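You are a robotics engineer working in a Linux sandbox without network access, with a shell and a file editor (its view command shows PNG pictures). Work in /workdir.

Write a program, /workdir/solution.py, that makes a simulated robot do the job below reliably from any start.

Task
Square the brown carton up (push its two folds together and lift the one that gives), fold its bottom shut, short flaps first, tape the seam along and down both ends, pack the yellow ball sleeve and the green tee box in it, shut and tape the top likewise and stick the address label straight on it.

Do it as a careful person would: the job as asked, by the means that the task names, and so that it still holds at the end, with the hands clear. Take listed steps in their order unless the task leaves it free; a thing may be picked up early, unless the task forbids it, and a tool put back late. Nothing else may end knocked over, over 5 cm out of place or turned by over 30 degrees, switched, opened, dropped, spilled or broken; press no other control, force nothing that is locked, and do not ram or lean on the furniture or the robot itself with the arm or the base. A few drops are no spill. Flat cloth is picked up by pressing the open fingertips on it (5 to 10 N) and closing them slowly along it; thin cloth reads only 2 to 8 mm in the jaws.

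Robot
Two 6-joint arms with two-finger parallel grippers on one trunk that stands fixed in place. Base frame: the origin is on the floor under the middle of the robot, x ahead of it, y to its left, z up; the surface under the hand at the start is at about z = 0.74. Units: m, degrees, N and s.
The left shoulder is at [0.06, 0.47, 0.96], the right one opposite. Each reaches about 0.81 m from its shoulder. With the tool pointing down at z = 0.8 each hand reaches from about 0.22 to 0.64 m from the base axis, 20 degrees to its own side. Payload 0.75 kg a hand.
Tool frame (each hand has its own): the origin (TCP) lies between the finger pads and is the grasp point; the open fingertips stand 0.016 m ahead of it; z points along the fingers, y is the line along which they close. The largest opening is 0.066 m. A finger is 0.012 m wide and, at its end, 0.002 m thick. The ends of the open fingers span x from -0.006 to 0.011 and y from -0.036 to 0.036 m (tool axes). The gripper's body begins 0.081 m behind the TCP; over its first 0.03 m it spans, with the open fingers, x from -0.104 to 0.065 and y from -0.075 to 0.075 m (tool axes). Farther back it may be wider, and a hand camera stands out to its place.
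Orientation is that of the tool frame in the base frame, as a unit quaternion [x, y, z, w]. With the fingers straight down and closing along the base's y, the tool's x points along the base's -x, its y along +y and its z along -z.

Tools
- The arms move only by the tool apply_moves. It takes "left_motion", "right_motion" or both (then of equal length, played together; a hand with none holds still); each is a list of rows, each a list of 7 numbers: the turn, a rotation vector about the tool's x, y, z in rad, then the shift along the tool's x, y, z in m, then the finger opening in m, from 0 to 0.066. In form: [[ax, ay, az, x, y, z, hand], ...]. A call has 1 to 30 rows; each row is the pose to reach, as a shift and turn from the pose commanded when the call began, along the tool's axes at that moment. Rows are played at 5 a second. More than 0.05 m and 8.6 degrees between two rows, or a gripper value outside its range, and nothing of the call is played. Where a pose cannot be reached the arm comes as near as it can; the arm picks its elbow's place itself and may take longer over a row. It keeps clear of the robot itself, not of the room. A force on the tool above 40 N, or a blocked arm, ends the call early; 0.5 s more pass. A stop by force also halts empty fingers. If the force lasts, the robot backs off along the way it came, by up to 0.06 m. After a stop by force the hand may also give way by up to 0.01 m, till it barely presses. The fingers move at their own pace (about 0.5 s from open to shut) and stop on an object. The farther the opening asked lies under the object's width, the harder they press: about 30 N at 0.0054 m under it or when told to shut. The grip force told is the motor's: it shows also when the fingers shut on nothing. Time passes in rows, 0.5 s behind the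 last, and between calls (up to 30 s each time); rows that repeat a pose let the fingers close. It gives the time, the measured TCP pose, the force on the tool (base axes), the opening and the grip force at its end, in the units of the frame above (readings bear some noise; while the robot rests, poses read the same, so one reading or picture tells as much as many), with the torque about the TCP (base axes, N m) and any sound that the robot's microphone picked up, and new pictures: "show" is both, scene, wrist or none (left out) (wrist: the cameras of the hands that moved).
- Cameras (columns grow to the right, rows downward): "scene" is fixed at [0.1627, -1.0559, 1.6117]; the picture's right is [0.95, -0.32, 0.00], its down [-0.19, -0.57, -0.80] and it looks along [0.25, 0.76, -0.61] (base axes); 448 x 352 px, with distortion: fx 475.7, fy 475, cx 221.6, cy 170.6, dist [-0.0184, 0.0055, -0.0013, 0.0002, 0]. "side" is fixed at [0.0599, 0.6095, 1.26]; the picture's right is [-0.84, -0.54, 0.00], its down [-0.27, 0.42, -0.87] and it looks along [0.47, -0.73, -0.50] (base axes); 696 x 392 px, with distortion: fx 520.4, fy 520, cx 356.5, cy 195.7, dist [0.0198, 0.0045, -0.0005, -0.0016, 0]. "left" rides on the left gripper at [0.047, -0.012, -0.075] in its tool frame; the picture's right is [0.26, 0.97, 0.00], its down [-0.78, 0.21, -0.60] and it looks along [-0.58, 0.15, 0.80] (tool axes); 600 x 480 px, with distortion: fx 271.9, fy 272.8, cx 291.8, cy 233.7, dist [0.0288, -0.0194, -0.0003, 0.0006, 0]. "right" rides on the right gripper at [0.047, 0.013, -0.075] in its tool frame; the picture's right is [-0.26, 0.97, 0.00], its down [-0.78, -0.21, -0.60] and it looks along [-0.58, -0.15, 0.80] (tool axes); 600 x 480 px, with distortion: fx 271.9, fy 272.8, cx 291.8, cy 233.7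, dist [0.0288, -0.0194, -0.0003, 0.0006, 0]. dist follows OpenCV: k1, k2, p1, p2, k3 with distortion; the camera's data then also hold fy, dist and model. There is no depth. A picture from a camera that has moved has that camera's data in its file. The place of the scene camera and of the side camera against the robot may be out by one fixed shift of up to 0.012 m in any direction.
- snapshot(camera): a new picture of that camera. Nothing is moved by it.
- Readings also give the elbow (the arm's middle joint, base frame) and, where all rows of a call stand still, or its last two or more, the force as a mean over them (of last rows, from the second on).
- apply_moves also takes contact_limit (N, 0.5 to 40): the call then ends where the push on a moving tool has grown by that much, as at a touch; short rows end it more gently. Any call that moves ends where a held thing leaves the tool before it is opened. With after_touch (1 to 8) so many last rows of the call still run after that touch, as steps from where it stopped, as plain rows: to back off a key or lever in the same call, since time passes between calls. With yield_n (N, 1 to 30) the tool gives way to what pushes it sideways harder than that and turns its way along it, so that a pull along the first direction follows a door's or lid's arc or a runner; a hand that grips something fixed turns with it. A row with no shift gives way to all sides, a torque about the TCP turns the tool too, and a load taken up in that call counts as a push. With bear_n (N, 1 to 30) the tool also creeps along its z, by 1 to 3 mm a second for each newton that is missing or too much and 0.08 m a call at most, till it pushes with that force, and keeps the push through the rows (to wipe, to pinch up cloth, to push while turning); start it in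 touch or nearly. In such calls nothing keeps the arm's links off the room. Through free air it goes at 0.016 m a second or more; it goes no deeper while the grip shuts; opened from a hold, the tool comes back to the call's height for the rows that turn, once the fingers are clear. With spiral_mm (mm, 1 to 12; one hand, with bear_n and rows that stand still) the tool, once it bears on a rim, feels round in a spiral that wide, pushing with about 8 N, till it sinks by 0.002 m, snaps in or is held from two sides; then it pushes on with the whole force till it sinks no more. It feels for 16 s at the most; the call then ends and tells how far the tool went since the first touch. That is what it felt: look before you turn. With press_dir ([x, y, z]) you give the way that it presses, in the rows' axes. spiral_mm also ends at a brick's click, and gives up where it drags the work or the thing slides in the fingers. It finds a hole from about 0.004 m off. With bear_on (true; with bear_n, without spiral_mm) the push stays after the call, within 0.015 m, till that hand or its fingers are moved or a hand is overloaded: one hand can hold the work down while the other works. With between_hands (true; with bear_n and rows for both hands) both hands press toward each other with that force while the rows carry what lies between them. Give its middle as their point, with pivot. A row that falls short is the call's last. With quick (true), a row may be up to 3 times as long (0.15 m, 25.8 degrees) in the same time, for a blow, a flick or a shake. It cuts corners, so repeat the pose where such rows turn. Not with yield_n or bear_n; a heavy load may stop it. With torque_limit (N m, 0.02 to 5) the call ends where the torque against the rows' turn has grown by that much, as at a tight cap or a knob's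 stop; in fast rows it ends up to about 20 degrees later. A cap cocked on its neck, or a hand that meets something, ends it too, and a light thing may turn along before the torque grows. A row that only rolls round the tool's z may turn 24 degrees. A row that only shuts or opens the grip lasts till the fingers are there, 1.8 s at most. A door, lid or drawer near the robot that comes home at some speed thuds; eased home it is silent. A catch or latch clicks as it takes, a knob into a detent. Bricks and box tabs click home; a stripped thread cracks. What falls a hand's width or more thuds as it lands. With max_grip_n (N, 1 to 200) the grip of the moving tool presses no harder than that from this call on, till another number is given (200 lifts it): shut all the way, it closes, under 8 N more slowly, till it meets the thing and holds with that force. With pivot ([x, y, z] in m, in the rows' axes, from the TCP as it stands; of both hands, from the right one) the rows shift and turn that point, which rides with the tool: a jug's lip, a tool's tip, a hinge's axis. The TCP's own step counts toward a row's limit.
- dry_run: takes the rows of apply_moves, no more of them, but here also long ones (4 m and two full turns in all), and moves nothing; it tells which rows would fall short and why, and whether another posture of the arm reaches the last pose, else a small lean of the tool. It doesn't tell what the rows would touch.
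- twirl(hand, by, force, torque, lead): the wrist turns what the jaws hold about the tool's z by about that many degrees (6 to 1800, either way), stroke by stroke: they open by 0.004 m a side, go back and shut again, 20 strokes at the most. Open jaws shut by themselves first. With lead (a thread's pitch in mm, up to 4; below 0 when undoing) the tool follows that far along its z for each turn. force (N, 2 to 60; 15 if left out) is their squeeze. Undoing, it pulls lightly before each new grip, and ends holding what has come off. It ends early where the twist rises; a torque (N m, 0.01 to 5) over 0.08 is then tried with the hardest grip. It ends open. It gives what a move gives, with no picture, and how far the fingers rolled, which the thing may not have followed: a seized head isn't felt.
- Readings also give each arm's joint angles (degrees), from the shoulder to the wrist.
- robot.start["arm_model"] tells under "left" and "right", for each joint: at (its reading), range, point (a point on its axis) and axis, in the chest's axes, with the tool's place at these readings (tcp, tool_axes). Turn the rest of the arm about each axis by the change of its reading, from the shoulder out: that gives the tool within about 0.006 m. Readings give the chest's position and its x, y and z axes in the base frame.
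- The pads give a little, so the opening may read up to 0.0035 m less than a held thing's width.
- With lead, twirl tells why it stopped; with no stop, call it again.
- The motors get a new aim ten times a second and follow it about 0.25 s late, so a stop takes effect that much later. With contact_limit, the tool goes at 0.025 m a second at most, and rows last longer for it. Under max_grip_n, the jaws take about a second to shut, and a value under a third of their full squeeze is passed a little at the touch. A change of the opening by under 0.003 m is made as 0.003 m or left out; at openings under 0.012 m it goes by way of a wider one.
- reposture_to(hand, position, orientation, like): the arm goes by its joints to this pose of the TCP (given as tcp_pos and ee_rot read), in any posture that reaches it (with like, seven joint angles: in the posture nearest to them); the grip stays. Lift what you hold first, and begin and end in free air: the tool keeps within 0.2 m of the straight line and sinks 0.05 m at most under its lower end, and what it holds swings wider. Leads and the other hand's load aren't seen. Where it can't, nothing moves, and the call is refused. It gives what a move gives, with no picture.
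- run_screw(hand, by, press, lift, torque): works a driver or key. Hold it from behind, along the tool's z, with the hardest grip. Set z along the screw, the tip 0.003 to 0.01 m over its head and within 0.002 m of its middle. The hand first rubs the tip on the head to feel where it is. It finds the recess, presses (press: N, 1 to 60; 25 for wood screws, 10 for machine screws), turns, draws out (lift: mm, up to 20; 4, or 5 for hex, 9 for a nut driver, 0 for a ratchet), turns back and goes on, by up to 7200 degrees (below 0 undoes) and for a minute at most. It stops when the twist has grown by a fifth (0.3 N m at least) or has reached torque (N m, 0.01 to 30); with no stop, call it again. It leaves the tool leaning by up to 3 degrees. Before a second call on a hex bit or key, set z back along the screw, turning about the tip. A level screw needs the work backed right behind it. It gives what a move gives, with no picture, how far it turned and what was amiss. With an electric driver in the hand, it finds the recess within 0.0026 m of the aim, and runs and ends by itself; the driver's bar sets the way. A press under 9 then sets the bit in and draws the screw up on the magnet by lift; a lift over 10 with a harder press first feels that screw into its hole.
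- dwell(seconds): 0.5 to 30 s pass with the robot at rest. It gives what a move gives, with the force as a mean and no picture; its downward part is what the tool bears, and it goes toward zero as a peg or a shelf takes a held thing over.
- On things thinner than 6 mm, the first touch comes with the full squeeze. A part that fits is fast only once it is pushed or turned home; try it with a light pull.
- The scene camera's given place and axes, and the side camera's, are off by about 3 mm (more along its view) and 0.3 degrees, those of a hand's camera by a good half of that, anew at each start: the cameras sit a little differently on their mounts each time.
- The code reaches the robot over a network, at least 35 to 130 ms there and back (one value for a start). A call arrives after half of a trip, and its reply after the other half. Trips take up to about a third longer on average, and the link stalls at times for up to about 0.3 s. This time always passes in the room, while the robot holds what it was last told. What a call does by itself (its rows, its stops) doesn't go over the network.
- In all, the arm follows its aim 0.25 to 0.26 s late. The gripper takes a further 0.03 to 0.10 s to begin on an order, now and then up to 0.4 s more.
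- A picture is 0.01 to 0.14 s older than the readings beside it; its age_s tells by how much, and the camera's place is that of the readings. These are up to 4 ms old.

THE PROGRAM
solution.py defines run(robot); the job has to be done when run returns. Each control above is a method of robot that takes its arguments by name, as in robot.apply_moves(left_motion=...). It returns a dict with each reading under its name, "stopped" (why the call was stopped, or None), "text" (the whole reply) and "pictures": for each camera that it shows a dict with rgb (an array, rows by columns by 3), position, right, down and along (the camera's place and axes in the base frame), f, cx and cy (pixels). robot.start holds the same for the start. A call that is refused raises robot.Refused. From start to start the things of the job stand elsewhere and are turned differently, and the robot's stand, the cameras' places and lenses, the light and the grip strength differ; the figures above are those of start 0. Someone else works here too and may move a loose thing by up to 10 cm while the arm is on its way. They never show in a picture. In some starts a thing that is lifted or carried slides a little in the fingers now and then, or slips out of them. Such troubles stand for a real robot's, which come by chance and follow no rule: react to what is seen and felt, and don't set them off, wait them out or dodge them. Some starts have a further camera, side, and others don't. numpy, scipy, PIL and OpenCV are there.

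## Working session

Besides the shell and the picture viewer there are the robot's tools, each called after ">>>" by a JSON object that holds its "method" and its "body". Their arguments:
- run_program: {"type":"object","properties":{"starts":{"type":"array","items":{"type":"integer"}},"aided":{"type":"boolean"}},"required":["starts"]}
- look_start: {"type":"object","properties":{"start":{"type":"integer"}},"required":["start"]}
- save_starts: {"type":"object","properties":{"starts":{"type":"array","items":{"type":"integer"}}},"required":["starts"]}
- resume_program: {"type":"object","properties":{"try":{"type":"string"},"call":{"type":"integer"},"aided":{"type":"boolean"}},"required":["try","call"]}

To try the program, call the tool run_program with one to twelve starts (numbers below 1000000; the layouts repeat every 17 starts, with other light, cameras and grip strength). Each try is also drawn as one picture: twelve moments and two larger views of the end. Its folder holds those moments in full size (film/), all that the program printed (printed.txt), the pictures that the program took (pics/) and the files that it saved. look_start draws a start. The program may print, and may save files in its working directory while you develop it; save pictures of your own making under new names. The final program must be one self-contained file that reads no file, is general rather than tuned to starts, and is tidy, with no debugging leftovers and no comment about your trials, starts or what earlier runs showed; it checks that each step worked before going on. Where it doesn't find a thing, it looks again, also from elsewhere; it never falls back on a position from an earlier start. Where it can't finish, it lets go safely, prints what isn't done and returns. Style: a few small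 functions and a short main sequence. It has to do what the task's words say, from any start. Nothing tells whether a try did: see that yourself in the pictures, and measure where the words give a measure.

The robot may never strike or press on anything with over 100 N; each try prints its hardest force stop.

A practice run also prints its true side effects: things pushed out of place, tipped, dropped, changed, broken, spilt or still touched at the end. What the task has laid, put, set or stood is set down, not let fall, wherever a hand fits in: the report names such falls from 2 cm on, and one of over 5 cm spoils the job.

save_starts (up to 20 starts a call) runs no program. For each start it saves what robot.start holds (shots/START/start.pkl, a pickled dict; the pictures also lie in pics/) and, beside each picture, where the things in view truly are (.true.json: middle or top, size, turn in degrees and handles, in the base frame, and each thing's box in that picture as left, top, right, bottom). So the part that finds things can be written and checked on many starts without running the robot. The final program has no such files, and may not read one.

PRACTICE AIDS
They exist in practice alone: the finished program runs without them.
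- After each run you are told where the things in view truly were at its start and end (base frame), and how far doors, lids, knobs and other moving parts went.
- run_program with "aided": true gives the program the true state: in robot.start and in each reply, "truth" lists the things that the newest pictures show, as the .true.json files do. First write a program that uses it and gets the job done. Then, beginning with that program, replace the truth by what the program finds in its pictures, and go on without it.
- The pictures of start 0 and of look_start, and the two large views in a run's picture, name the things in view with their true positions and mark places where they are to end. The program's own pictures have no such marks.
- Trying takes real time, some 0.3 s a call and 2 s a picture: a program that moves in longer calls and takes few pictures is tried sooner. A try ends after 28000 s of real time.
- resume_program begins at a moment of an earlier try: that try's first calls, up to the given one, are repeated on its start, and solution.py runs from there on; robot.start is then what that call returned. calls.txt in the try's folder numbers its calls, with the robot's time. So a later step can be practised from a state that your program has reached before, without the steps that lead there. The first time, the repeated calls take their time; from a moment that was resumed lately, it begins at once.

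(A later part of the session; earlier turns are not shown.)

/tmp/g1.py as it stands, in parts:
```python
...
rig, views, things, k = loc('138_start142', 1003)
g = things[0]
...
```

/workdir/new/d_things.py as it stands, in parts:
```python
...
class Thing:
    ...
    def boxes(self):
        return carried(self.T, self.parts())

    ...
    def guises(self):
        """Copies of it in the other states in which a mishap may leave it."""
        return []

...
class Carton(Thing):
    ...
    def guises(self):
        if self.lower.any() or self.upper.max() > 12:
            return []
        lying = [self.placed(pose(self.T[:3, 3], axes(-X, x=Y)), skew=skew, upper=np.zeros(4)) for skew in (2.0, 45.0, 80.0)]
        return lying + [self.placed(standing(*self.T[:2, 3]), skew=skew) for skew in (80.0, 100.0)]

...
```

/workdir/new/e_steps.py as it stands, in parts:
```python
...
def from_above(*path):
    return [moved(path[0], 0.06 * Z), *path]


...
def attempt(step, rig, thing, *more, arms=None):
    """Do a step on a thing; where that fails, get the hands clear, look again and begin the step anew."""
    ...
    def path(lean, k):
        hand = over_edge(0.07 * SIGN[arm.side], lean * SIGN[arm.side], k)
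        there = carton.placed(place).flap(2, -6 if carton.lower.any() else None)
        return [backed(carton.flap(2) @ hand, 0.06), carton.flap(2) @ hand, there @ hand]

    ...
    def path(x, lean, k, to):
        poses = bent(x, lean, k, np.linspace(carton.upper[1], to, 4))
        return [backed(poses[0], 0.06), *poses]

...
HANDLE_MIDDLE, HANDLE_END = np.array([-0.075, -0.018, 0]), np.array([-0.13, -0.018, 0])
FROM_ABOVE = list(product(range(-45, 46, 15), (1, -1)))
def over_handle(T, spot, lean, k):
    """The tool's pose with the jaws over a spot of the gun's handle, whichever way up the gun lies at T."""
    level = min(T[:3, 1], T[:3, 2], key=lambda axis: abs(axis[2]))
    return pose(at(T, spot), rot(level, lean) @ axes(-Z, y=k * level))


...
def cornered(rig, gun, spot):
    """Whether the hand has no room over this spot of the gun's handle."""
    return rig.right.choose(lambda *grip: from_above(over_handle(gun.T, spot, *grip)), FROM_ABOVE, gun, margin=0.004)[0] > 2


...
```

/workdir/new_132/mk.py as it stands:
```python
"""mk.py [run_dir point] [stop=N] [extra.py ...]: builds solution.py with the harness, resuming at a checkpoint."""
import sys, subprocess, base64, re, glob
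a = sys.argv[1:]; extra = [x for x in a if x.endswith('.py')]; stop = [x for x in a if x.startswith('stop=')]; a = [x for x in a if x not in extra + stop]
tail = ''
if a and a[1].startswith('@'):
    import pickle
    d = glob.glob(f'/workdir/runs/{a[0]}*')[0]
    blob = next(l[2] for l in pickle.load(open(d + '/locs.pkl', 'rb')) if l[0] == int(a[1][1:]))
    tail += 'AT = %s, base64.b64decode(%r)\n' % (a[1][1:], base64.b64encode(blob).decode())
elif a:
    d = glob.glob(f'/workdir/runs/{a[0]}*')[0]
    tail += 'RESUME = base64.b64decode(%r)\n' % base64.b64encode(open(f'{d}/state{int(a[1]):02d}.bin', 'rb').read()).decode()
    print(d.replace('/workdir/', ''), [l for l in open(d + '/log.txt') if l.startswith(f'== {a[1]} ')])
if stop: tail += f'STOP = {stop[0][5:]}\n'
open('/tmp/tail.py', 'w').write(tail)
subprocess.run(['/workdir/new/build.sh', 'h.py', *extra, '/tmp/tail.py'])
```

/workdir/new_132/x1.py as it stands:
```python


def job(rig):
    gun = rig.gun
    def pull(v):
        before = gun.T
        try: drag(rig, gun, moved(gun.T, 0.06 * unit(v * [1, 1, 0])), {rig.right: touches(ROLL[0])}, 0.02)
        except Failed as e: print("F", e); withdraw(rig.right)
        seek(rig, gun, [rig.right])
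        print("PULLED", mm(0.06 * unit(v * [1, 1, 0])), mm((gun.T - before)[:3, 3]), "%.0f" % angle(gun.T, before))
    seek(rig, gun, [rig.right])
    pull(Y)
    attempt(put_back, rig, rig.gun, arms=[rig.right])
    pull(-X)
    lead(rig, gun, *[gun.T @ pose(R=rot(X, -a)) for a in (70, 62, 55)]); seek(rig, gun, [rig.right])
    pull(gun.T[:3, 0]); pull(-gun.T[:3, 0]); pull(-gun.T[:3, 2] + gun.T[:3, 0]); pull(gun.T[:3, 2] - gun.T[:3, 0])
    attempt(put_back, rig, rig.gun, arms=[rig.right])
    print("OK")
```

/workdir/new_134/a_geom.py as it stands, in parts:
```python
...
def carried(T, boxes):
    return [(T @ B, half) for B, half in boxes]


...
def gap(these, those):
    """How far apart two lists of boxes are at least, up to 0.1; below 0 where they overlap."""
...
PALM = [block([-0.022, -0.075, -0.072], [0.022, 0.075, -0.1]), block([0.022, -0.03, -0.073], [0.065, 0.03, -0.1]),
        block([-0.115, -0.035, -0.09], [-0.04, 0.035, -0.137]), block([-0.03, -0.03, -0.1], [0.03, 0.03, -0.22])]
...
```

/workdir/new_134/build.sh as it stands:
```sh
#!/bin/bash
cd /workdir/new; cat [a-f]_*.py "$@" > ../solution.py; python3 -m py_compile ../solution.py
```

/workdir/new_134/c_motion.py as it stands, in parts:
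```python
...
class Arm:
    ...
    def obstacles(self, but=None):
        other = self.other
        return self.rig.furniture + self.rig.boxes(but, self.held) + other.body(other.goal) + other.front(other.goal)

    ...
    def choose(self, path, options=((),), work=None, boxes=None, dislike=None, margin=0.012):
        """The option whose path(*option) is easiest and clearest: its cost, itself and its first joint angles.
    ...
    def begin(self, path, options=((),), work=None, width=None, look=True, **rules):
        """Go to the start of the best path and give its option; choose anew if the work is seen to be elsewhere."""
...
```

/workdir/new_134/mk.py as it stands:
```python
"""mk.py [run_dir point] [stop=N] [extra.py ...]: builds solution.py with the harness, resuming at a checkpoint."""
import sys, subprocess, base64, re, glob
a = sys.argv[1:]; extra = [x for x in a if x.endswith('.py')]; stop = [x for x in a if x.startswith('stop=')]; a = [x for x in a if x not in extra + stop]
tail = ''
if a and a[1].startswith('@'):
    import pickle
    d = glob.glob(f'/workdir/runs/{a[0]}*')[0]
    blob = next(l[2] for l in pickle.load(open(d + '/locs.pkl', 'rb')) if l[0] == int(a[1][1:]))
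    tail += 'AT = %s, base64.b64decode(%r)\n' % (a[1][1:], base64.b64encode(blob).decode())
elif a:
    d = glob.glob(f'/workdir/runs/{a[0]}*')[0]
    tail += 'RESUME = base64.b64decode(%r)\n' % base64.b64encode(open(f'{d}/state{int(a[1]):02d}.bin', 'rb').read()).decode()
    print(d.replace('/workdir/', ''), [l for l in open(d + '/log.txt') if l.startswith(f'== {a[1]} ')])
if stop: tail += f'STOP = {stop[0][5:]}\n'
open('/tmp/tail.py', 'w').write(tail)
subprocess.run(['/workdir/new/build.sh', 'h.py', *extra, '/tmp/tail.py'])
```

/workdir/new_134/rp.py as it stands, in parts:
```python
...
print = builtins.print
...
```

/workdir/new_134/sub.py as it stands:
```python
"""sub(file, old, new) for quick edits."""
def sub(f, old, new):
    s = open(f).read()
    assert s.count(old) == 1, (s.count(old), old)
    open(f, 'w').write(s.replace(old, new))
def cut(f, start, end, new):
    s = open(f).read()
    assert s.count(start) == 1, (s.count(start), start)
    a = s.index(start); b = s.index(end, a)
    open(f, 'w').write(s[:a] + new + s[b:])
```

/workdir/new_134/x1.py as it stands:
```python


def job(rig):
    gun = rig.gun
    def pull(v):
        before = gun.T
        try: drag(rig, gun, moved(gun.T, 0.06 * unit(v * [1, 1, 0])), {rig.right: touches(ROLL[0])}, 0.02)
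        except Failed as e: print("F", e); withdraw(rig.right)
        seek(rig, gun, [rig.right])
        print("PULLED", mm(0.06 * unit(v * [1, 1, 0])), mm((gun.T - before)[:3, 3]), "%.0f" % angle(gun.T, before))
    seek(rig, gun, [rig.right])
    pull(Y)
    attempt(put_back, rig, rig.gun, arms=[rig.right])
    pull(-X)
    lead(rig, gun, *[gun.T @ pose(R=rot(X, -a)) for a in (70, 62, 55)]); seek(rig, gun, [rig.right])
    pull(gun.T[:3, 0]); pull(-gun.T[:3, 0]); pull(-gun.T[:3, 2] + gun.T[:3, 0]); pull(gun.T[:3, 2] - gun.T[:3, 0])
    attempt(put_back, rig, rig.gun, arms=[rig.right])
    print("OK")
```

```bash
cd /workdir/new; sed -n '/^def over_handle/,/^def upend/p' e_steps.py; cat /tmp/g1.py; cat x1.py
```

```text
def over_handle(T, spot, lean, k):
    """The tool's pose with the jaws over a spot of the gun's handle, whichever way up the gun lies at T."""
    level = min(T[:3, 1], T[:3, 2], key=lambda axis: abs(axis[2]))
    return pose(at(T, spot), rot(level, lean) @ axes(-Z, y=k * level))


def lead(rig, gun, *goals):
    """Take the lying gun by its handle and lead it, without lifting it, to the first of these poses that it can get to."""
    def path(lean, k, rank):
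        held = inv(gun.T) @ over_handle(gun.T, HANDLE_MIDDLE, lean, k)
        way = [moved(gun.placed(T).T, 0.002 * Z) for T in steps(gun.T, [goals[rank]], 0.05, 12)]
        return from_above(*[T @ held for T in (gun.T, *way)])

    *grip, rank = rig.right.begin(path, [(*grip, rank) for grip in FROM_ABOVE for rank in range(len(goals))], gun, 0.055,
                                  margin=0.004, dislike=lambda lean, k, rank: abs(lean) / 100 + 2 * rank)
    _, taken, *rest = path(*grip, rank)
    rig.right.grasp(taken, 200, 0.012, 0.04)
    rig.right.move(*rest, step=0.008)
    gun.become(gun.placed(goals[rank]))
    rig.right.let_go(0.055)


def turn_over(rig, gun, middle):
    """Lift the gun by its handle's end, so that it hangs between the pads, swing it on past upright and lay it on its plate."""
    arm = rig.right

    def lifting(lean, k, nearer):
        T = over_handle(gun.T, HANDLE_END, lean, k)
        return from_above(moved(T, 0.006 * Z), moved(T, 0.3 * Z + nearer * unit((SHOULDER["right"] - T[:3, 3]) * [1, 1, 0])))

    def lowering(lean, place):
        arc = (0.06, 0.3, 60), (0.17, 0.3, 0), (0.17, 0.24, 0), (0.1, 0.23, 0), (0.04, 0.2, 0), (0, 0.16, 0), (0, 0.004, 0)
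        return [moved(over_handle(place, HANDLE_END + ahead * X, lean + back, k), up * Z) for ahead, up, back in arc]

    lean, k, nearer = arm.begin(lifting, [(*grip, nearer) for grip in FROM_ABOVE for nearer in (0, 0.08, 0.16)], gun, 0.045)
    _, taken, hanging = lifting(lean, k, nearer)
    arm.grasp(taken, 200, 0.012, 0.026)
    arm.take(gun)
    arm.move(hanging, step=0.012)
    arm.in_hand = pose(R=hanging[:3, :3].T @ axes(np.cross(gun.T[:3, 1], Z), x=-Z)) @ pose(-HANDLE_END)
    places = [gun.placed(pose(middle, rot(Z, a)), floor=TABLE).T for a in (0, -30, 30)]
    lean, place = arm.begin(lowering, product((-50, -35, -20), places))
    arm.leave(place)
    arm.move(*lowering(lean, place), step=0.01)
    arm.let_go(0.045)


def cornered(rig, gun, spot):
    """Whether the hand has no room over this spot of the gun's handle."""
    return rig.right.choose(lambda *grip: from_above(over_handle(gun.T, spot, *grip)), FROM_ABOVE, gun, margin=0.004)[0] > 2


def put_back(rig, gun):
    """Get the gun to lie at its place, also if it has fallen on its back or on an edge."""
    if rig.right.held:
        put_down(rig.right, rig.gun_place)
    middle = [rig.near_edge + 0.2, -0.48, TABLE]
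    for _ in range(8):
        if distance(gun.T, rig.gun_place) < 0.03 and angle(gun.T, rig.gun_place) < 12:
            return
        spot = HANDLE_MIDDLE if gun.T[2, 2] > -0.5 else HANDLE_END
        if cornered(rig, gun, spot):
            drag(rig, gun, moved(gun.T, 0.06 * unit((middle - at(gun.T, spot)) * [1, 1, 0])), {rig.right: touches(ROLL[0])}, 0.02)
        elif gun.T[2, 2] > 0.5:
            lead(rig, gun, rig.gun_place, blend(gun.T, rig.gun_place, 0.5), pose(middle, gun.T[:3, :3]))
        elif gun.T[2, 2] > -0.5:
            rolled = swung(gun.T, rot(np.cross(gun.T[:3, 2], Z), 48))
            lead(rig, gun, rolled, *[pose(middle, rot(Z, a) @ gun.T[:3, :3]) for a in (-bearing(gun.T[:, 0]) / 2, 0)])
        else:
            turn_over(rig, gun, middle)
        seek(rig, gun, [rig.right])
    raise Failed("the gun does not get back to its place")


def take_gun(rig, gun):
    """Take the gun by its handle; as it is lifted, it tips till the handle's end bears on the hand.

    Its place is where it first lay, or where someone else has put it since."""
    arm = rig.right

    def path(lean, glance):
        T = gun.T @ on_handle(lean)
        return [gun.T @ on_handle(glance) @ pose([0.035, 0, -0.153]), moved(T, 0.1 * Z), T]

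    put_back(rig, gun)
    _, above, taken = path(*arm.begin(path, product((34, 26, 18, 10), (0, 25)), gun, 0.045, margin=0.002,
                                      dislike=lambda lean, glance: glance / 25 - lean / 40))
    arm.move(above)
    if distance(gun.T, rig.gun_place) > 0.035:
        rig.gun_place = gun.T
    arm.grasp(taken, 200, 0.012, 0.026)
    arm.take(gun)
    arm.origin, arm.in_hand = rig.gun_place, TIPPED
    arm.move(moved(taken, 0.12 * Z), step=0.01)


def rolling(rig, x, z, lean=0.0, pry=0.0):
    """The tool's pose with the gun upright and its roller x along the seam and z above the carton's top."""
    R = rot(Y, lean) @ axes(Y, x=-Z)
    T = pose(np.array([x, 0, TOP + z]) - R @ ROLLER, R) @ inv(rig.right.in_hand)
    return rig.carton.T @ swung(T, rot(Y, -pry))


WALL, TAPE_START, TAPE_END = -LENGTH / 2 - CARD - ROLLER_RADIUS, -0.048, 0.03


def upend(rig, carton):
exec(open('/workdir/new/rp.py').read())
rig, views, things, k = loc('138_start142', 1003)
g = things[0]
sight(views, things, rig.boxes(g), k['reach'], guises=k['guises'])
print(g.T.round(3), at(g.T, HANDLE_MIDDLE), at(g.T, HANDLE_END), at(g.T, ROLLER), at(g.T, ROLL))
draw(views[:2], things, rig.boxes(g), scale=0.9)
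print(rig.right.choose(lambda *grip: from_above(over_handle(g.T, HANDLE_MIDDLE, *grip)), FROM_ABOVE, g, margin=0.004)[:2])
why(rig.right, lambda *grip: from_above(over_handle(g.T, HANDLE_MIDDLE, *grip)), FROM_ABOVE)
print([mm(corners([b])[[0,-1]]) for b in rig.furniture], rig.gun_place[:3,3])


def job(rig):
    _play = Rig.play
    def play(rig, *a, **k):
        out = _play(rig, *a, **k)
        if "roll_up" in where(("play", "move")):
            T = inv(rig.carton.T) @ rig.right.tcp @ rig.right.in_hand
            print("   rip" if rig.heard("rip") else "   ---", mm(at(T, ROLLER) - [WALL, 0, TOP]), np.round(rig.last["right_wrist_force"]), np.round(rig.last["right_ft_torque"], 2))
        return out
    Rig.play = play
    tape_strip(rig, rig.gun)
```

```bash
cd /workdir/new; sed -n '1,260p' c_motion.py
```

```text
# ---------------------------------------------------------------- the robot

FURNITURE = [block([0, -2, 0], [2, 2, TABLE]), block([-0.3, -0.6, 0], [0.19, 0.6, 0.83])]


class Arm:
    """One arm. The robot reckons by the `nominal` chain; true poses come from `chain`, which is the `calibrated` one,
    shifted by what the hand's camera last saw."""

    def __init__(self, rig, side):
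        self.rig, self.side, self.camera = rig, side, None
        self.chain = self.calibrated = self.nominal = Chain(side)
        self.held = self.in_hand = self.taken = self.origin = None
        self.grip = OPEN
        self.halt()

    def halt(self):
        """Take the place where the arm is as the one that it was sent to."""
        self.goal, self.way = self.q, np.zeros(6)
        self.push = self.pushed = np.zeros(3)
        self.sent = self.command(self.goal, self.way, self.push)

    @property
    def q(self):
        return np.radians(np.delete(self.rig.last[f"{self.side}_joint angles"], 2))

    @property
    def other(self):
        return self.rig.arms[self.side == "left"]

    @property
    def width(self):
        return self.rig.last[f"{self.side}_width"]

    @property
    def load(self):
        return self.held.mass if self.held else 0

    @property
    def tcp(self):
        return self.chain.forward(self.q)

    @property
    def aim(self):
        return self.chain.forward(self.goal)

    def take(self, thing):
        """From now on the thing goes with the hand."""
        self.held, self.origin, thing.floor = thing, thing.T, None
        self.in_hand = inv(self.tcp) @ thing.T
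        self.taken = self.in_hand[:3, :3]

    def leave(self, T, floor=TABLE):
        """The thing that was held now rests about at T."""
        self.held.T, self.held.floor = T, floor
        self.held.grounded()
        self.held = None

    def body(self, q):
        elbow, wrist, T = self.chain.places(q)
        return carried(T, PALM) + [limb(elbow, wrist)]

    def front(self, q):
        load = carried(self.in_hand, self.held.parts()) if self.held else []
        return carried(self.chain.forward(q), fingers(self.width) + load)

    def facing(self, q):
        """From 1, if a heavy load is face up at these joint angles, to -1 if it is face down."""
        return (self.chain.forward(q) @ self.in_hand)[2, 2] if self.load else 1

    def obstacles(self, but=None):
        other = self.other
        return self.rig.furniture + self.rig.boxes(but, self.held) + other.body(other.goal) + other.front(other.goal)

    def command(self, q, way, push):
        """The pose to ask for, so that the arm gets to these joint angles in spite of sag and friction."""
        return self.nominal.forward(q - self.chain.lag(q, way, self.load, push))

    def plan(self, poses):
        """For each pose the joint angles, the way in which each joint last moved, and the command."""
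        qs, way, plan = self.chain.follow(self.goal, poses), self.way, []
        if qs is None:
            raise Failed(f"the {self.side} hand cannot follow its path")
        for before, q, push in zip([self.goal] + qs, qs, np.linspace(self.pushed, self.push, len(qs) + 1)[1:]):
            way = np.clip(way + (q - before) / 0.003, -1, 1)
            plan.append((q, way, self.command(q, way, push)))
        return plan

    def move(self, *goals, grip=None, step=0.025, **options):
        return self.rig.play({self: steps(self.aim, goals, step, 6)}, grip, **options)

    def shift(self, by, **options):
        return self.move(moved(self.aim, by), **options)

    def jaws(self, width, force=200):
        self.move(self.aim, self.aim, grip=width, max_grip_n=force)

    def grasp(self, T, force, least, most):
        """Go to T and shut the jaws there, on something of a thickness within these bounds."""
        self.move(T, step=0.012)
        self.jaws(0, force)
        if not least <= self.width <= most:
            raise Failed(f"the {self.side} hand missed its hold")

    def let_go(self, width=0.035):
        self.push = np.zeros(3)
        self.jaws(width)
        ways = [moved(backed(self.aim, back), up * Z) for back, up in ((0.06, 0), (0.06, 0.02), (0.04, 0.04), (0, 0.06))]
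        self.move(next((T for T in ways if self.chain.follow(self.goal, [blend(self.aim, T, 0.5), T])), self.aim), step=0.015)

    def lift_off(self):
        self.push = np.zeros(3)
        self.move(moved(self.aim, 0.015 * Z), backed(moved(self.aim, 0.015 * Z), 0.04), step=0.008)

    def press(self, force, T):
        """Press with this force on what lies about at T; gives how far off it turned out to be."""
        self.push, offset = force, np.zeros(3)
        for _ in range(6):
            self.move(moved(T, offset), moved(T, offset), step=0.005)
            sunk = (self.tcp - self.aim)[:3, 3] @ unit(force)
            offset = offset + sunk * unit(force)
            if abs(sunk) < 0.0015:
                return offset
        raise Failed(f"the {self.side} hand found nothing to press on")

    def repose(self, q):
        """Go to these joint angles by the joints."""
        way = np.sign(q - self.goal)
        T = self.command(q, way, self.push)
        try:
            reply = self.rig.robot.reposture_to(hand=self.side, position=T[:3, 3].tolist(),
                                                orientation=Rotation.from_matrix(T[:3, :3]).as_quat().tolist(),
                                                like=np.insert(np.degrees(q), 2, 0).tolist())
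        except self.rig.robot.Refused:
            if np.abs(q - self.goal).max() < 0.1:
                raise Failed(f"the {self.side} arm finds no way") from None
            self.repose((self.goal + q) / 2)
            return self.repose(q)
        self.sent, self.goal, self.way, self.pushed = T, q, way, self.push
        if self.rig.note(reply):
            raise Failed(f"the {self.side} arm was stopped on its way")

    def flips(self, q):
        """Whether the wrist has to bend the other way at these joint angles."""
        return q[4] * self.goal[4] < 0

    def passage(self, q):
        """A test for stretches of the way to q: whether they pass all that is about, without overturning the load."""
        boxes, facing = self.obstacles(), min(0, self.facing(self.goal), self.facing(q)) - 0.15
        ends = [(end, gap(self.body(end) + self.front(end), boxes) - 0.002) for end in (self.goal, q)]

        def clear(a, b):
            share = 0.0
            while True:
                here = a + (b - a) * min(share, 1)
                room = gap(self.body(here) + self.front(here), boxes)
                if room < min(0.03, *[least + 0.07 * travelled(here, end) for end, least in ends]) or self.facing(here) < facing:
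                    return False
                if share >= 1:
                    return True
                share += max(0.025, room) / (travelled(a, b) + 1e-9)

        return clear

    def route(self, q):
        """Joint angles to pass on the way to q, round whatever is in the way."""
        def shortened(path):
            k = next(k for k in range(len(path) - 1, 0, -1) if k == 1 or clear(path[0], path[k]))
            return path[:1] + (shortened(path[k:]) if k < len(path) - 1 else path[k:])

        clear, trees, routes = self.passage(q), ([[self.goal]], [[q]]), []
        for turn in range(3000):
            grown, other = trees[turn % 2], trees[1 - turn % 2]
            path = grown[RANDOM.integers(len(grown))]
            if turn:
                step = RANDOM.uniform(0.1, 0.9) * RANDOM.normal([0, -0.3, -0.1, 0, 0, 0], [0.5, 0.3, 0.3, 0.7, 0.7, 0.7])
                via = np.clip(path[-1] + step, LOWEST + [0, 0.9, 0.85, 0.1, 0.1, 0.1], HIGHEST - [0, 0.1, 0.5, 0.1, 0.1, 0.1])
                if not clear(via, path[-1]):
                    continue
                path = path + [via]
                grown.append(path)
            rest = min(other, key=lambda branch: travelled(branch[-1], path[-1]))
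            if clear(path[-1], rest[-1]):
                routes.append(shortened(rest + path[::-1] if turn % 2 else path + rest[::-1]))
                if not turn or len(routes) == 6:
                    break
        if not routes:
            raise Failed(f"the {self.side} arm finds no free way")
        return min(routes, key=lambda route: sum(map(travelled, route, route[1:])))[1:]

    def travel(self, q):
        self.chain = self.calibrated
        for via in self.route(q):
            if self.load and not self.flips(via):  # a heavy load goes gently, row by row
                self.move(*map(self.chain.forward, np.linspace(self.goal, via, int(travelled(self.goal, via) / 0.06) + 2)[1:]))
            else:
                for between in np.linspace(self.goal, via, int(np.abs(via - self.goal).max() / 1.3) + 2)[1:]:
                    self.repose(between)

    def choose(self, path, options=((),), work=None, boxes=None, dislike=None, margin=0.012):
        """The option whose path(*option) is easiest and clearest: its cost, itself and its first joint angles.

        The hand keeps clear of the boxes; the fingers and what they hold keep clear of all things but the `work`."""
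        boxes, others, best = boxes or self.obstacles(), self.rig.boxes(work, self.held), (np.inf, None, None)
        ways = [(cost + 0.05 * travelled(self.goal, qs[0]) + (dislike(*option) if dislike else 0), option, qs)
                for option in options for cost, qs in self.chain.postures(path(*option))]
        for cost, option, qs in sorted(ways, key=lambda way: way[0]):
            if cost >= best[0]:
                break
            room = min(gap([box for q in qs for box in self.body(q)], boxes),
                       gap([box for q in qs for box in self.front(q)], others))
            cost += 2 * lacking(room, margin)
            if self.load and cost < best[0] and (self.flips(qs[0]) or not self.passage(qs[0])(self.goal, qs[0])):
                cost += 0.6
            if cost < best[0] and room > -0.012:
                best = cost, option, qs[0]
        return best

    def begin(self, path, options=((),), work=None, width=None, look=True, **rules):
        """Go to the start of the best path and give its option; choose anew if the work is seen to be elsewhere."""
        options = list(options)
        if width is not None and width != self.grip:
            self.jaws(width)
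        for _ in range(4):
            _, option, q = self.choose(path, options, work, **rules)
            if option is None:
                raise Failed(f"the {self.side} hand has no room for its work")
            self.travel(q)
            if not (work and look):
                return option
            if (self.rig.strayed if work is self.rig.just_found else self.rig.locate)(work) < 0.015:
                self.move(path(*option)[0])
                return option
        raise Failed(f"the {work.name} does not stay in place")

    def watch(self, thing, around=80):
        """Go out of the way, to where the hand's camera looks at a thing from about this far round on its own side."""
        def path(azimuth, lean, away):
            toward = heading(SIGN[self.side] * azimuth)
            R = axes(tilt(toward, lean), x=-toward)
            return [pose(thing.T[:3, 3] - R @ at(self.camera.mount, away * unit([0, -0.25, 1])), R)]

        self.begin(path, product(range(-20, 121, 20), (0, 15, 30, 45), (0.42, 0.52, 0.65, 0.8)), margin=0.05,
                   dislike=lambda azimuth, lean, away: abs(azimuth - around) / 100 + abs(lean - 15) / 200 + 3 * away)


class Rig:
    """Both arms, the cameras, and what is known of the room."""

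    def __init__(self, robot):
        self.robot, self.last = robot, robot.start
        self.furniture, self.things, self.just_found = FURNITURE, [], None
        self.arms = self.left, self.right = Arm(self, "left"), Arm(self, "right")
        self.cameras = []
        for name, picture in robot.start["pictures"].items():
            arm, T = dict(zip(SIDES, self.arms)).get(name), pose(picture["position"], axes(picture["along"], x=picture["right"]))
            self.cameras.append(Camera(name, picture, inv(arm.tcp) @ T if arm else T, arm))
            if arm:
```

```bash
cd /workdir/new; sed -n '/^class Thing/,/^class Carton/p;/^ROLL/,/^def refine/p' d_things.py; grep -n "FROM_ABOVE =" *.py | head -3; cat f_main.py; timeout 300 python3 /tmp/g1.py 2>&1 | tail -30
```

```text
ROLL, ROLLER, ROLLER_RADIUS = np.array([0.036, 0.008, -0.001]), np.array([0.1415, -0.0505, 0]), 0.012

# How far a thing may be from where it is thought to be: three shifts, three turns, a carton's skew and four folds.
SLIDING = np.r_[0.02, 0.02, 0, 0, 0, 0.2, np.zeros(5)]
RACKING = SLIDING + np.r_[np.zeros(6), 8, np.zeros(4)]
FLAPPING = RACKING + np.r_[np.zeros(7), [6] * 4]
HELD = np.r_[[0.005] * 3, [0.06] * 3, np.zeros(5)]


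class Thing:
class Thing:
    """Something made of boxes, told by the colour of all but the `dull` ones and by `marks`, each a colour and boxes.
    """Something made of boxes, told by the colour of all but the `dull` ones and by `marks`, each a colour and boxes.


    No outline shows against its `vague` boxes. Unless it is held, it rests at the height `floor`."""
    No outline shows against its `vague` boxes. Unless it is held, it rests at the height `floor`."""


    tumble = np.pi  # how far a mishap may turn it
    tumble = np.pi  # how far a mishap may turn it
    spread_in_hand = HELD
    spread_in_hand = HELD


    def __init__(self, name, colour, boxes, dull=(), marks=(), vague=(), mass=0.0):
    def __init__(self, name, colour, boxes, dull=(), marks=(), vague=(), mass=0.0):
        self.name, self.colour, self.bright, self.dull, self.marks = name, colour, list(boxes), list(dull), marks
        self.name, self.colour, self.bright, self.dull, self.marks = name, colour, list(boxes), list(dull), marks
        self.T, self.floor, self.spread, self.vague, self.mass = np.eye(4), TABLE, SLIDING, vague, mass
        self.T, self.floor, self.spread, self.vague, self.mass = np.eye(4), TABLE, SLIDING, vague, mass


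    def parts(self):
    def parts(self):
        return self.bright + self.dull
        return self.bright + self.dull


    def boxes(self):
    def boxes(self):
        return carried(self.T, self.parts())
        return carried(self.T, self.parts())


    def looks(self):
    def looks(self):
        return carried(self.T, self.bright)
        return carried(self.T, self.bright)


    def patches(self):
    def patches(self):
        return [(self.colour, self.looks()), *[(colour, carried(self.T, boxes)) for colour, boxes in self.marks]]
        return [(self.colour, self.looks()), *[(colour, carried(self.T, boxes)) for colour, boxes in self.marks]]


    def shows_in(self, view):
    def shows_in(self, view):
        return True
        return True


    def grounded(self):
    def grounded(self):
        if self.floor:
        if self.floor:
            self.T = moved(self.T, (self.floor - corners(self.boxes())[:, 2].min()) * Z)
            self.T = moved(self.T, (self.floor - corners(self.boxes())[:, 2].min()) * Z)
        return self
        return self


    def placed(self, T, **changes):
    def placed(self, T, **changes):
        """A copy of it at another pose."""
        """A copy of it at another pose."""
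        other = copy.copy(self)
        other = copy.copy(self)
        vars(other).update(changes, T=T)
        vars(other).update(changes, T=T)
        return other.grounded()
        return other.grounded()


    def become(self, other):
    def become(self, other):
        vars(self).update(vars(other))
        vars(self).update(vars(other))


    def guises(self):
    def guises(self):
        """Copies of it in the other states in which a mishap may leave it."""
        """Copies of it in the other states in which a mishap may leave it."""
        return []
        return []


    def varied(self, x, **changes):
    def varied(self, x, **changes):
        return self.placed(swung(moved(self.T, x[:3]), turned(x[3:6])), **changes)
        return self.placed(swung(moved(self.T, x[:3]), turned(x[3:6])), **changes)




def standing(x, y):
def standing(x, y):
    return pose([x, y, TABLE], axes(Z, x=Y))
    return pose([x, y, TABLE], axes(Z, x=Y))




class Carton(Thing):
class Carton(Thing):
    """Its frame has x along the seam and z toward the upper flaps. Sides 0 and 1 are its ends (+x, -x), 2 and 3 its
    long sides (+y, -y). `skew` is the angle between its walls; a flap's fold is 0 when open and 90 when shut."""

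    tumble = np.pi / 2

    def __init__(self):
        super().__init__("carton", BROWN, [])
        self.T, self.skew, self.upper, self.lower = pose(R=axes(-X, x=Y)), 2.0, np.zeros(4), np.zeros(4)

    def wall(self, side):
        """A frame at the middle of a wall's inner face, with x along it and y inward."""
        across = heading(self.skew)
        middle = (LENGTH * X, -LENGTH * X, WIDTH * across, -WIDTH * across)[side] / 2
        return pose(middle, rot(Z, (self.skew, self.skew + 180, 180, 0)[side]))

    def crease(self, side, fold=0.0, up=1):
        """A flap's frame, with x along its crease, z toward its end and y to its inner side."""
        return self.wall(side) @ pose(up * (HEIGHT / 2 - 0.004 * (side < 2)) * Z, rot(Y, 90 - 90 * up) @ rot(X, -fold))

    def flap(self, side, fold=None):
        """An upper flap's frame in the room."""
        return self.T @ self.crease(side, self.upper[side] if fold is None else fold)

    def parts(self, but=None):
        out = []
        for side, half in enumerate((WIDTH / 2, WIDTH / 2, LENGTH / 2, LENGTH / 2)):
            flap = [block([0.004 * (side < 2) - half, -CARD, 0], [half - 0.004 * (side < 2), 0, FLAP])]
            out += carried(self.wall(side), [block([-half, -CARD, -HEIGHT / 2], [half, 0, HEIGHT / 2])])
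            out += carried(self.crease(side, self.lower[side], -1), flap)
            out += carried(self.crease(side, self.upper[side]), flap * (side != but))
        return out

    def looks(self):
        return self.boxes()

    def varied(self, x):
        return super().varied(x, skew=self.skew + x[6], upper=self.upper + x[7:])

    def guises(self):
        if self.lower.any() or self.upper.max() > 12:
            return []
        lying = [self.placed(pose(self.T[:3, 3], axes(-X, x=Y)), skew=skew, upper=np.zeros(4)) for skew in (2.0, 45.0, 80.0)]
        return lying + [self.placed(standing(*self.T[:2, 3]), skew=skew) for skew in (80.0, 100.0)]

    def skewed(self, skew):
        """A copy with another skew, with side 2 where it is."""
        return self.placed(self.T @ pose(WIDTH / 2 * (heading(self.skew) - heading(skew))), skew=skew)


class Cuboid(Thing):
    def __init__(self, name, colour, *size):
        super().__init__(name, colour, [(np.eye(4), np.array(size) / 2)])

    def guises(self):
        return [self.placed(self.T, floor=floor, bright=[(T, half[order]) for T, half in self.bright])
                for floor in (TABLE, TABLE + FEEDER_HEIGHT) for order in ([0, 1, 2], [0, 2, 1])]


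class Label(Thing):
    spread_in_hand = HELD + SLIDING / 2

    def shows_in(self, view):
        """Only its face tells where it is; from the side, its curl misleads."""
        return unit((view.T - self.T)[:3, 3]) @ self.T[:3, 2] > 0.35


class Gun(Thing):
    """Its frame has x from the handle to the head and z up, while it lies on its plate as it should."""

    def __init__(self):
        roll = [(pose(ROLL, rot(Z, a)), np.array([0.0505, 0.0135, 0.0235])) for a in range(0, 180, 30)]
        handle = block([-0.1515, -0.0275, -0.014], [-0.027, -0.0075, 0.013])
        head = block([0.06, -0.063, -0.029], [0.154, -0.044, 0.029])
        plate = block([-0.039, -0.045, -0.029], [0.08, 0.016, -0.025])
        tape = pose([0.099, -0.01, 0], rot(Z, -48)), np.array([0.057, 0.017, 0.027])
        super().__init__("tape gun", RUST, [handle, *roll], [head], [(RED, [handle])], [head, tape, plate], mass=0.45)

    def patches(self):
        """Face down, its plate hides all but one side of the roll."""
        whole, handle = super().patches()
        side = RUST, carried(self.T, [block([0, 0.018, -0.024], [0.07, 0.05, 0.022])])
        return [whole if self.T[2, 2] > -0.5 else side, handle]

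    def guises(self):
        return [self.placed(pose(self.T[:3, 3], rot(Z, bearing(self.T[:, 0])) @ rot(Y, -pitch) @ rot(X, roll)))
                for pitch, roll in ((0, 0), (4.3, 180), (21, -90), (7, 90), (-48, -90))]


def label_feeder():
    """Its frame is that of the label on it, with x from the label's free end to its far end."""
    body, back = (block([x, -0.059, -FEEDER_HEIGHT], [0.095, 0.059, -0.001]) for x in (-0.013, 0.05))
    sides = [block([-0.013, k * 0.033, -0.04], [0.05, k * 0.059, -0.001]) for k in (1, -1)]
    return Thing("label feeder", WHITE, [(np.eye(4), LABEL / 2)], [body], [(SLATE, [back]), (SLATE, sides)])


def refine(views, things, others, slack):
e_steps.py:474:FROM_ABOVE = list(product(range(-45, 46, 15), (1, -1)))


# ---------------------------------------------------------------- the job

JOB = [("clear the bench", clear_bench),
       ("square the carton", partial(attempt, square)),
       ("stand it up", partial(attempt, stand_up)),
       ("shut its bottom", shut),
       ("tape its bottom", tape),
       ("turn it over", partial(attempt, flip)),
       ("pack it", fill),
       ("shut its top", shut),
       ("tape its top", tape),
       ("stick the label on", label_carton)]


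def find_things(rig):
    for _ in range(2):
        with suppress(Failed):
            return look_round(rig)
    look_round(rig)


def run(robot):
    rig, done = Rig(robot), 0
    try:
        find_things(rig)
        for _, step in JOB:
            step(rig, rig.carton)
            done += 1
    except Exception as why:
        print(f"Stopped: {why}. Not done: {', '.join(what for what, _ in JOB[done:])}.")
        for arm in rig.arms:
            with suppress(robot.Refused):
                withdraw(arm)
[[-0.678 -0.26  -0.687  0.568]
 [ 0.642  0.246 -0.726 -0.606]
 [ 0.358 -0.934  0.     0.787]
 [ 0.     0.     0.     1.   ]] [ 0.62339821 -0.65904388  0.77721774] [ 0.66068836 -0.69434191  0.75750751] [ 0.4850691  -0.52810459  0.88514577] [ 0.54206057 -0.5806745   0.79272349]
(np.float64(4.85557196874859), (15, -1))
   why: 6 of 14 options have postures
   why: 0.04 (30 -1) body tape gun -21 front tape gun -4
   why: 0.04 (15 -1) body tape gun -2 front tape gun -4
['[0 -2000 0 2000 2000 740]', '[-300 -600 0 190 600 830]', '[643 -621 743 886 -204 1020]'] [ 0.4620807  -0.66607861  0.769     ]
```

```bash
cd /workdir; cp -r new new_138; cd new; cat > /tmp/e.py <<'E'
import sys; sys.path.insert(0,'/workdir/new')
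from sub import *
sub('e_steps.py', '''def lead(rig, gun, *goals):''', '''def grips(gun, spot):
    """The ways to take the gun at this spot of its handle without the hand running into its roll or head."""
    return [grip for grip in FROM_ABOVE if gap(carried(over_handle(gun.T, spot, *grip), PALM), gun.boxes()) > -0.005]


def lead(rig, gun, *goals):''')
sub('e_steps.py', '''    *grip, rank = rig.right.begin(path, [(*grip, rank) for grip in FROM_ABOVE for rank in range(len(goals))], gun, 0.055,
                                  margin=0.004, dislike=lambda lean, k, rank: abs(lean) / 100 + 2 * rank)
''', '''    options = [(*grip, rank) for grip in grips(gun, HANDLE_MIDDLE) for rank in range(len(goals))]
    *grip, rank = rig.right.begin(path, options, gun, 0.055, boxes=rig.right.obstacles(gun), margin=0.004,
                                  dislike=lambda lean, k, rank: abs(lean) / 100 + 2 * rank)
''')
sub('e_steps.py', '''    return rig.right.choose(lambda *grip: from_above(over_handle(gun.T, spot, *grip)), FROM_ABOVE, gun, margin=0.004)[0] > 2
''', '''    return rig.right.choose(lambda *grip: from_above(over_handle(gun.T, spot, *grip)), grips(gun, spot), gun,
                            rig.right.obstacles(gun), margin=0.004)[0] > 2
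''')
E
python3 /tmp/e.py; ./build.sh; grep -n "^PALM" -A3 a_geom.py; grep -n "def lacking" -A4 *.py | head; grep -n "def from_above" -A4 [a-f]_*.py; cat >> /tmp/g1.py <<'E'
print(grips(g, HANDLE_MIDDLE), cornered(rig, g, HANDLE_MIDDLE))
print([(grip, round(1000*gap(carried(over_handle(g.T, HANDLE_MIDDLE, *grip), PALM), g.boxes()))) for grip in FROM_ABOVE])
for o in g.guises():
    print([(grip, round(1000*gap(carried(over_handle(o.T, HANDLE_MIDDLE, *grip), PALM), o.boxes()))) for grip in FROM_ABOVE])
E
timeout 300 python3 /tmp/g1.py 2>&1 | tail -8; grep -n "" ../runs/138_start142/printed.txt | sed -n '/97[0-9] /,$p' | head -30 | cut -c1-220
```

```text
178:PALM = [block([-0.022, -0.075, -0.072], [0.022, 0.075, -0.1]), block([0.022, -0.03, -0.073], [0.065, 0.03, -0.1]),
179-        block([-0.115, -0.035, -0.09], [-0.04, 0.035, -0.137]), block([-0.03, -0.03, -0.1], [0.03, 0.03, -0.22])]
180-
181-
a_geom.py:154:def lacking(room, wanted):
a_geom.py-155-    """A cost for having less room than is wanted."""
a_geom.py-156-    return (max(wanted - room, 0) / wanted) ** 2
a_geom.py-157-
a_geom.py-158-
e_steps.py:5:def from_above(*path):
e_steps.py-6-    return [moved(path[0], 0.06 * Z), *path]
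e_steps.py-7-
e_steps.py-8-
e_steps.py-9-def put_down(arm, place):
['[0 -2000 0 2000 2000 740]', '[-300 -600 0 190 600 830]', '[643 -621 743 886 -204 1020]'] [ 0.4620807  -0.66607861  0.769     ]
[(-45, 1), (-45, -1), (-30, 1), (-30, -1), (-15, 1), (-15, -1), (0, 1), (0, -1), (15, -1)] False
[((-45, 1), 33), ((-45, -1), 47), ((-30, 1), 52), ((-30, -1), 58), ((-15, 1), 32), ((-15, -1), 41), ((0, 1), -2), ((0, -1), 20), ((15, 1), -32), ((15, -1), -2), ((30, 1), -32), ((30, -1), -21), ((45, 1), -52), ((45, -1), -28)]
[((-45, 1), 10), ((-45, -1), 22), ((-30, 1), 23), ((-30, -1), 38), ((-15, 1), 41), ((-15, -1), 51), ((0, 1), 49), ((0, -1), 49), ((15, 1), 28), ((15, -1), 31), ((30, 1), -9), ((30, -1), 8), ((45, 1), -40), ((45, -1), -17)]
[((-45, 1), -26), ((-45, -1), -46), ((-30, 1), -1), ((-30, -1), -15), ((-15, 1), 23), ((-15, -1), 18), ((0, 1), 43), ((0, -1), 46), ((15, 1), 53), ((15, -1), 46), ((30, 1), 41), ((30, -1), 27), ((45, 1), 26), ((45, -1), 13)]
[((-45, 1), 33), ((-45, -1), 47), ((-30, 1), 52), ((-30, -1), 58), ((-15, 1), 32), ((-15, -1), 41), ((0, 1), -2), ((0, -1), 20), ((15, 1), -32), ((15, -1), -2), ((30, 1), -32), ((30, -1), -21), ((45, 1), -52), ((45, -1), -28)]
[((-45, 1), -35), ((-45, -1), -45), ((-30, 1), -27), ((-30, -1), -49), ((-15, 1), -20), ((-15, -1), -28), ((0, 1), 2), ((0, -1), -1), ((15, 1), 26), ((15, -1), 28), ((30, 1), 47), ((30, -1), 33), ((45, 1), 33), ((45, -1), 18)]
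[((-45, 1), -5), ((-45, -1), -5), ((-30, 1), -5), ((-30, -1), -5), ((-15, 1), 1), ((-15, -1), 4), ((0, 1), 10), ((0, -1), 22), ((15, 1), 23), ((15, -1), 39), ((30, 1), 40), ((30, -1), 52), ((45, 1), 52), ((45, -1), 54)]
```

```bash
cd /workdir/new; cat > /tmp/e.py <<'E'
import sys; sys.path.insert(0,'/workdir/new')
from sub import *
sub('e_steps.py', '''def grips(gun, spot):
    """The ways to take the gun at this spot of its handle without the hand running into its roll or head."""
    return [grip for grip in FROM_ABOVE if gap(carried(over_handle(gun.T, spot, *grip), PALM), gun.boxes()) > -0.005]
''', '''def grips(gun, spot, room=-0.005):
    """The ways to take the gun at this spot of its handle without the hand running into its roll or head."""
    return [grip for grip in FROM_ABOVE if gap(carried(over_handle(gun.T, spot, *grip), PALM), gun.boxes()) > room]
''')
sub('e_steps.py', '''    options = [(*grip, rank) for grip in grips(gun, HANDLE_MIDDLE) for rank in range(len(goals))]
    *grip, rank = rig.right.begin(path, options, gun, 0.055, boxes=rig.right.obstacles(gun), margin=0.004,
                                  dislike=lambda lean, k, rank: abs(lean) / 100 + 2 * rank)
''', '''    def dislike(lean, k, rank):
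        return abs(lean) / 100 + 2 * rank + 3 * ((lean, k) not in roomy)

    roomy = grips(gun, HANDLE_MIDDLE, 0.002)
    options = [(*grip, rank) for grip in grips(gun, HANDLE_MIDDLE) for rank in range(len(goals))]
    *grip, rank = rig.right.begin(path, options, gun, 0.055, boxes=rig.right.obstacles(gun), margin=0.004, dislike=dislike)
''')
E
python3 /tmp/e.py; cat > x1.py <<'E'


def job(rig):
    attempt(put_back, rig, rig.gun, arms=[rig.right])
E
python3 mk.py 138_start142 @972 x1.py
```

```text
(no output)
```

>>> {"method": "resume_program", "body": {"try": "runs/138_start142", "call": 972, "aided": true}}

```text
start 142: the program ran to its end; ended at 1386 s after 63 calls; force stops 1, the hardest at 40 N; side effects: mail carton is still touched; picture: runs/139_start142/film.png
truly, at the start (base frame, m): brown carton middle [0.478, -0.213, 0.742], turned -112.0 degrees; yellow ball sleeve middle [0.314, 0.039, 0.763], turned -45.0 degrees; brown carton inside top [0.437, -0.196, 0.818], turned -112.0 degrees; green tee box middle [0.459, 0.028, 0.755], turned 68.0 degrees; address label middle [0.562, -0.001, 0.815], turned -99.0 degrees; brown carton back bottom flap middle [0.339, -0.318, 0.751], turned to 0.0 degrees (shut 90.0, open 0.0); brown carton right bottom flap middle [0.332, -0.348, 0.744], turned to -0.0 degrees (shut 90.0, open 0.0); brown carton back wall middle [0.422, -0.352, 0.751], turned to 178.0 degrees (shut 90.0, open 0.0); brown carton front bottom flap middle [0.395, -0.179, 0.742], turned to 0.0 degrees (shut 90.0, open 0.0); brown carton left bottom flap middle [0.41, -0.153, 0.748], turned to 0.0 degrees (shut 90.0, open 0.0); brown carton right wall middle [0.41, -0.38, 0.744], turned to 2.0 degrees (shut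 90.0, open 0.0); brown carton left wall middle [0.489, -0.185, 0.748], turned to 2.0 degrees (shut 90.0, open 0.0); brown carton back top flap middle [0.504, -0.385, 0.751], turned to 0.0 degrees (shut 90.0, open 0.0); brown carton right top flap middle [0.489, -0.411, 0.744], turned to -0.0 degrees (shut 90.0, open 0.0); brown carton front top flap middle [0.56, -0.246, 0.742], turned to 0.0 degrees (shut 90.0, open 0.0); brown carton left top flap middle [0.568, -0.217, 0.748], turned to 0.0 degrees (shut 90.0, open 0.0)
truly, at the end (base frame, m): yellow ball sleeve middle [0.386, 0.072, 0.763], turned 1.0 degrees; brown carton inside top [0.24, -0.08, 0.908], turned -90.0 degrees; green tee box middle [0.419, 0.015, 0.755], turned 178.0 degrees; address label middle [0.562, 0.0, 0.815], turned -100.0 degrees; brown carton back top flap middle [0.335, -0.099, 0.79], turned to 5.5 degrees (shut 90.0, open 0.0); brown carton back wall middle [0.323, -0.099, 0.878], turned to 97.1 degrees (shut 90.0, open 0.0); brown carton left top flap middle [0.263, 0.017, 0.781], turned to 0.4 degrees (shut 90.0, open 0.0); brown carton left wall middle [0.248, 0.017, 0.864], turned to 82.9 degrees (shut 90.0, open 0.0); brown carton back bottom flap middle [0.308, -0.099, 0.965], turned to -1.3 degrees (shut 90.0, open 0.0); brown carton left bottom flap middle [0.232, 0.004, 0.945], turned to 21.3 degrees (shut 90.0, open 0.0); brown carton front top flap middle [0.192, -0.08, 0.764], turned to 4.5 degrees (shut 90.0, open 0.0); label feeder middle [0.597, -0.006, 0.777], turned -100.0 degrees; brown carton right wall middle [0.248, -0.196, 0.864], turned to 82.9 degrees (shut 90.0, open 0.0); brown carton front bottom flap middle [0.156, -0.08, 0.938], turned to -1.4 degrees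 (shut 90.0, open 0.0); brown carton right bottom flap middle [0.233, -0.192, 0.948], turned to 6.5 degrees (shut 90.0, open 0.0); red tape gun middle [0.466, -0.66, 0.769], turned 39.0 degrees
truly, parts that move: brown carton back bottom flap turns from 90 (shut) to 0 (open) degrees: 0 at the start, -8.9 to 1.8 on the way, -1.3 at the end; brown carton right bottom flap turns from 90 (shut) to 0 (open) degrees: -0 at the start, -0 to 22.3 on the way, 6.5 at the end; brown carton back wall turns from 90 (shut) to 0 (open) degrees: 178 at the start, 46.1 to 178 on the way, 97.1 at the end; brown carton front bottom flap turns from 90 (shut) to 0 (open) degrees: 0 at the start, -10.2 to 0.5 on the way, -1.4 at the end; brown carton left bottom flap turns from 90 (shut) to 0 (open) degrees: 0 at the start, -0.6 to 62 on the way, 21.3 at the end; brown carton right wall turns from 90 (shut) to 0 (open) degrees: 2 at the start, 2 to 133.9 on the way, 82.9 at the end; brown carton left wall turns from 90 (shut) to 0 (open) degrees: 2 at the start, 2 to 133.9 on the way, 82.9 at the end; brown carton back top flap turns from 90 (shut) to 0 (open) degrees: 0 at the start, -2.1 to 18.2 on the way, 5.5 at the end
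```

```bash
cd /workdir; cut -c1-200 runs/139_start142/printed.txt | tail -40; tail -70 runs/139_start142/calls.txt | cut -c1-160 | grep -i -n "stop" 
```

```text
(no output)
```

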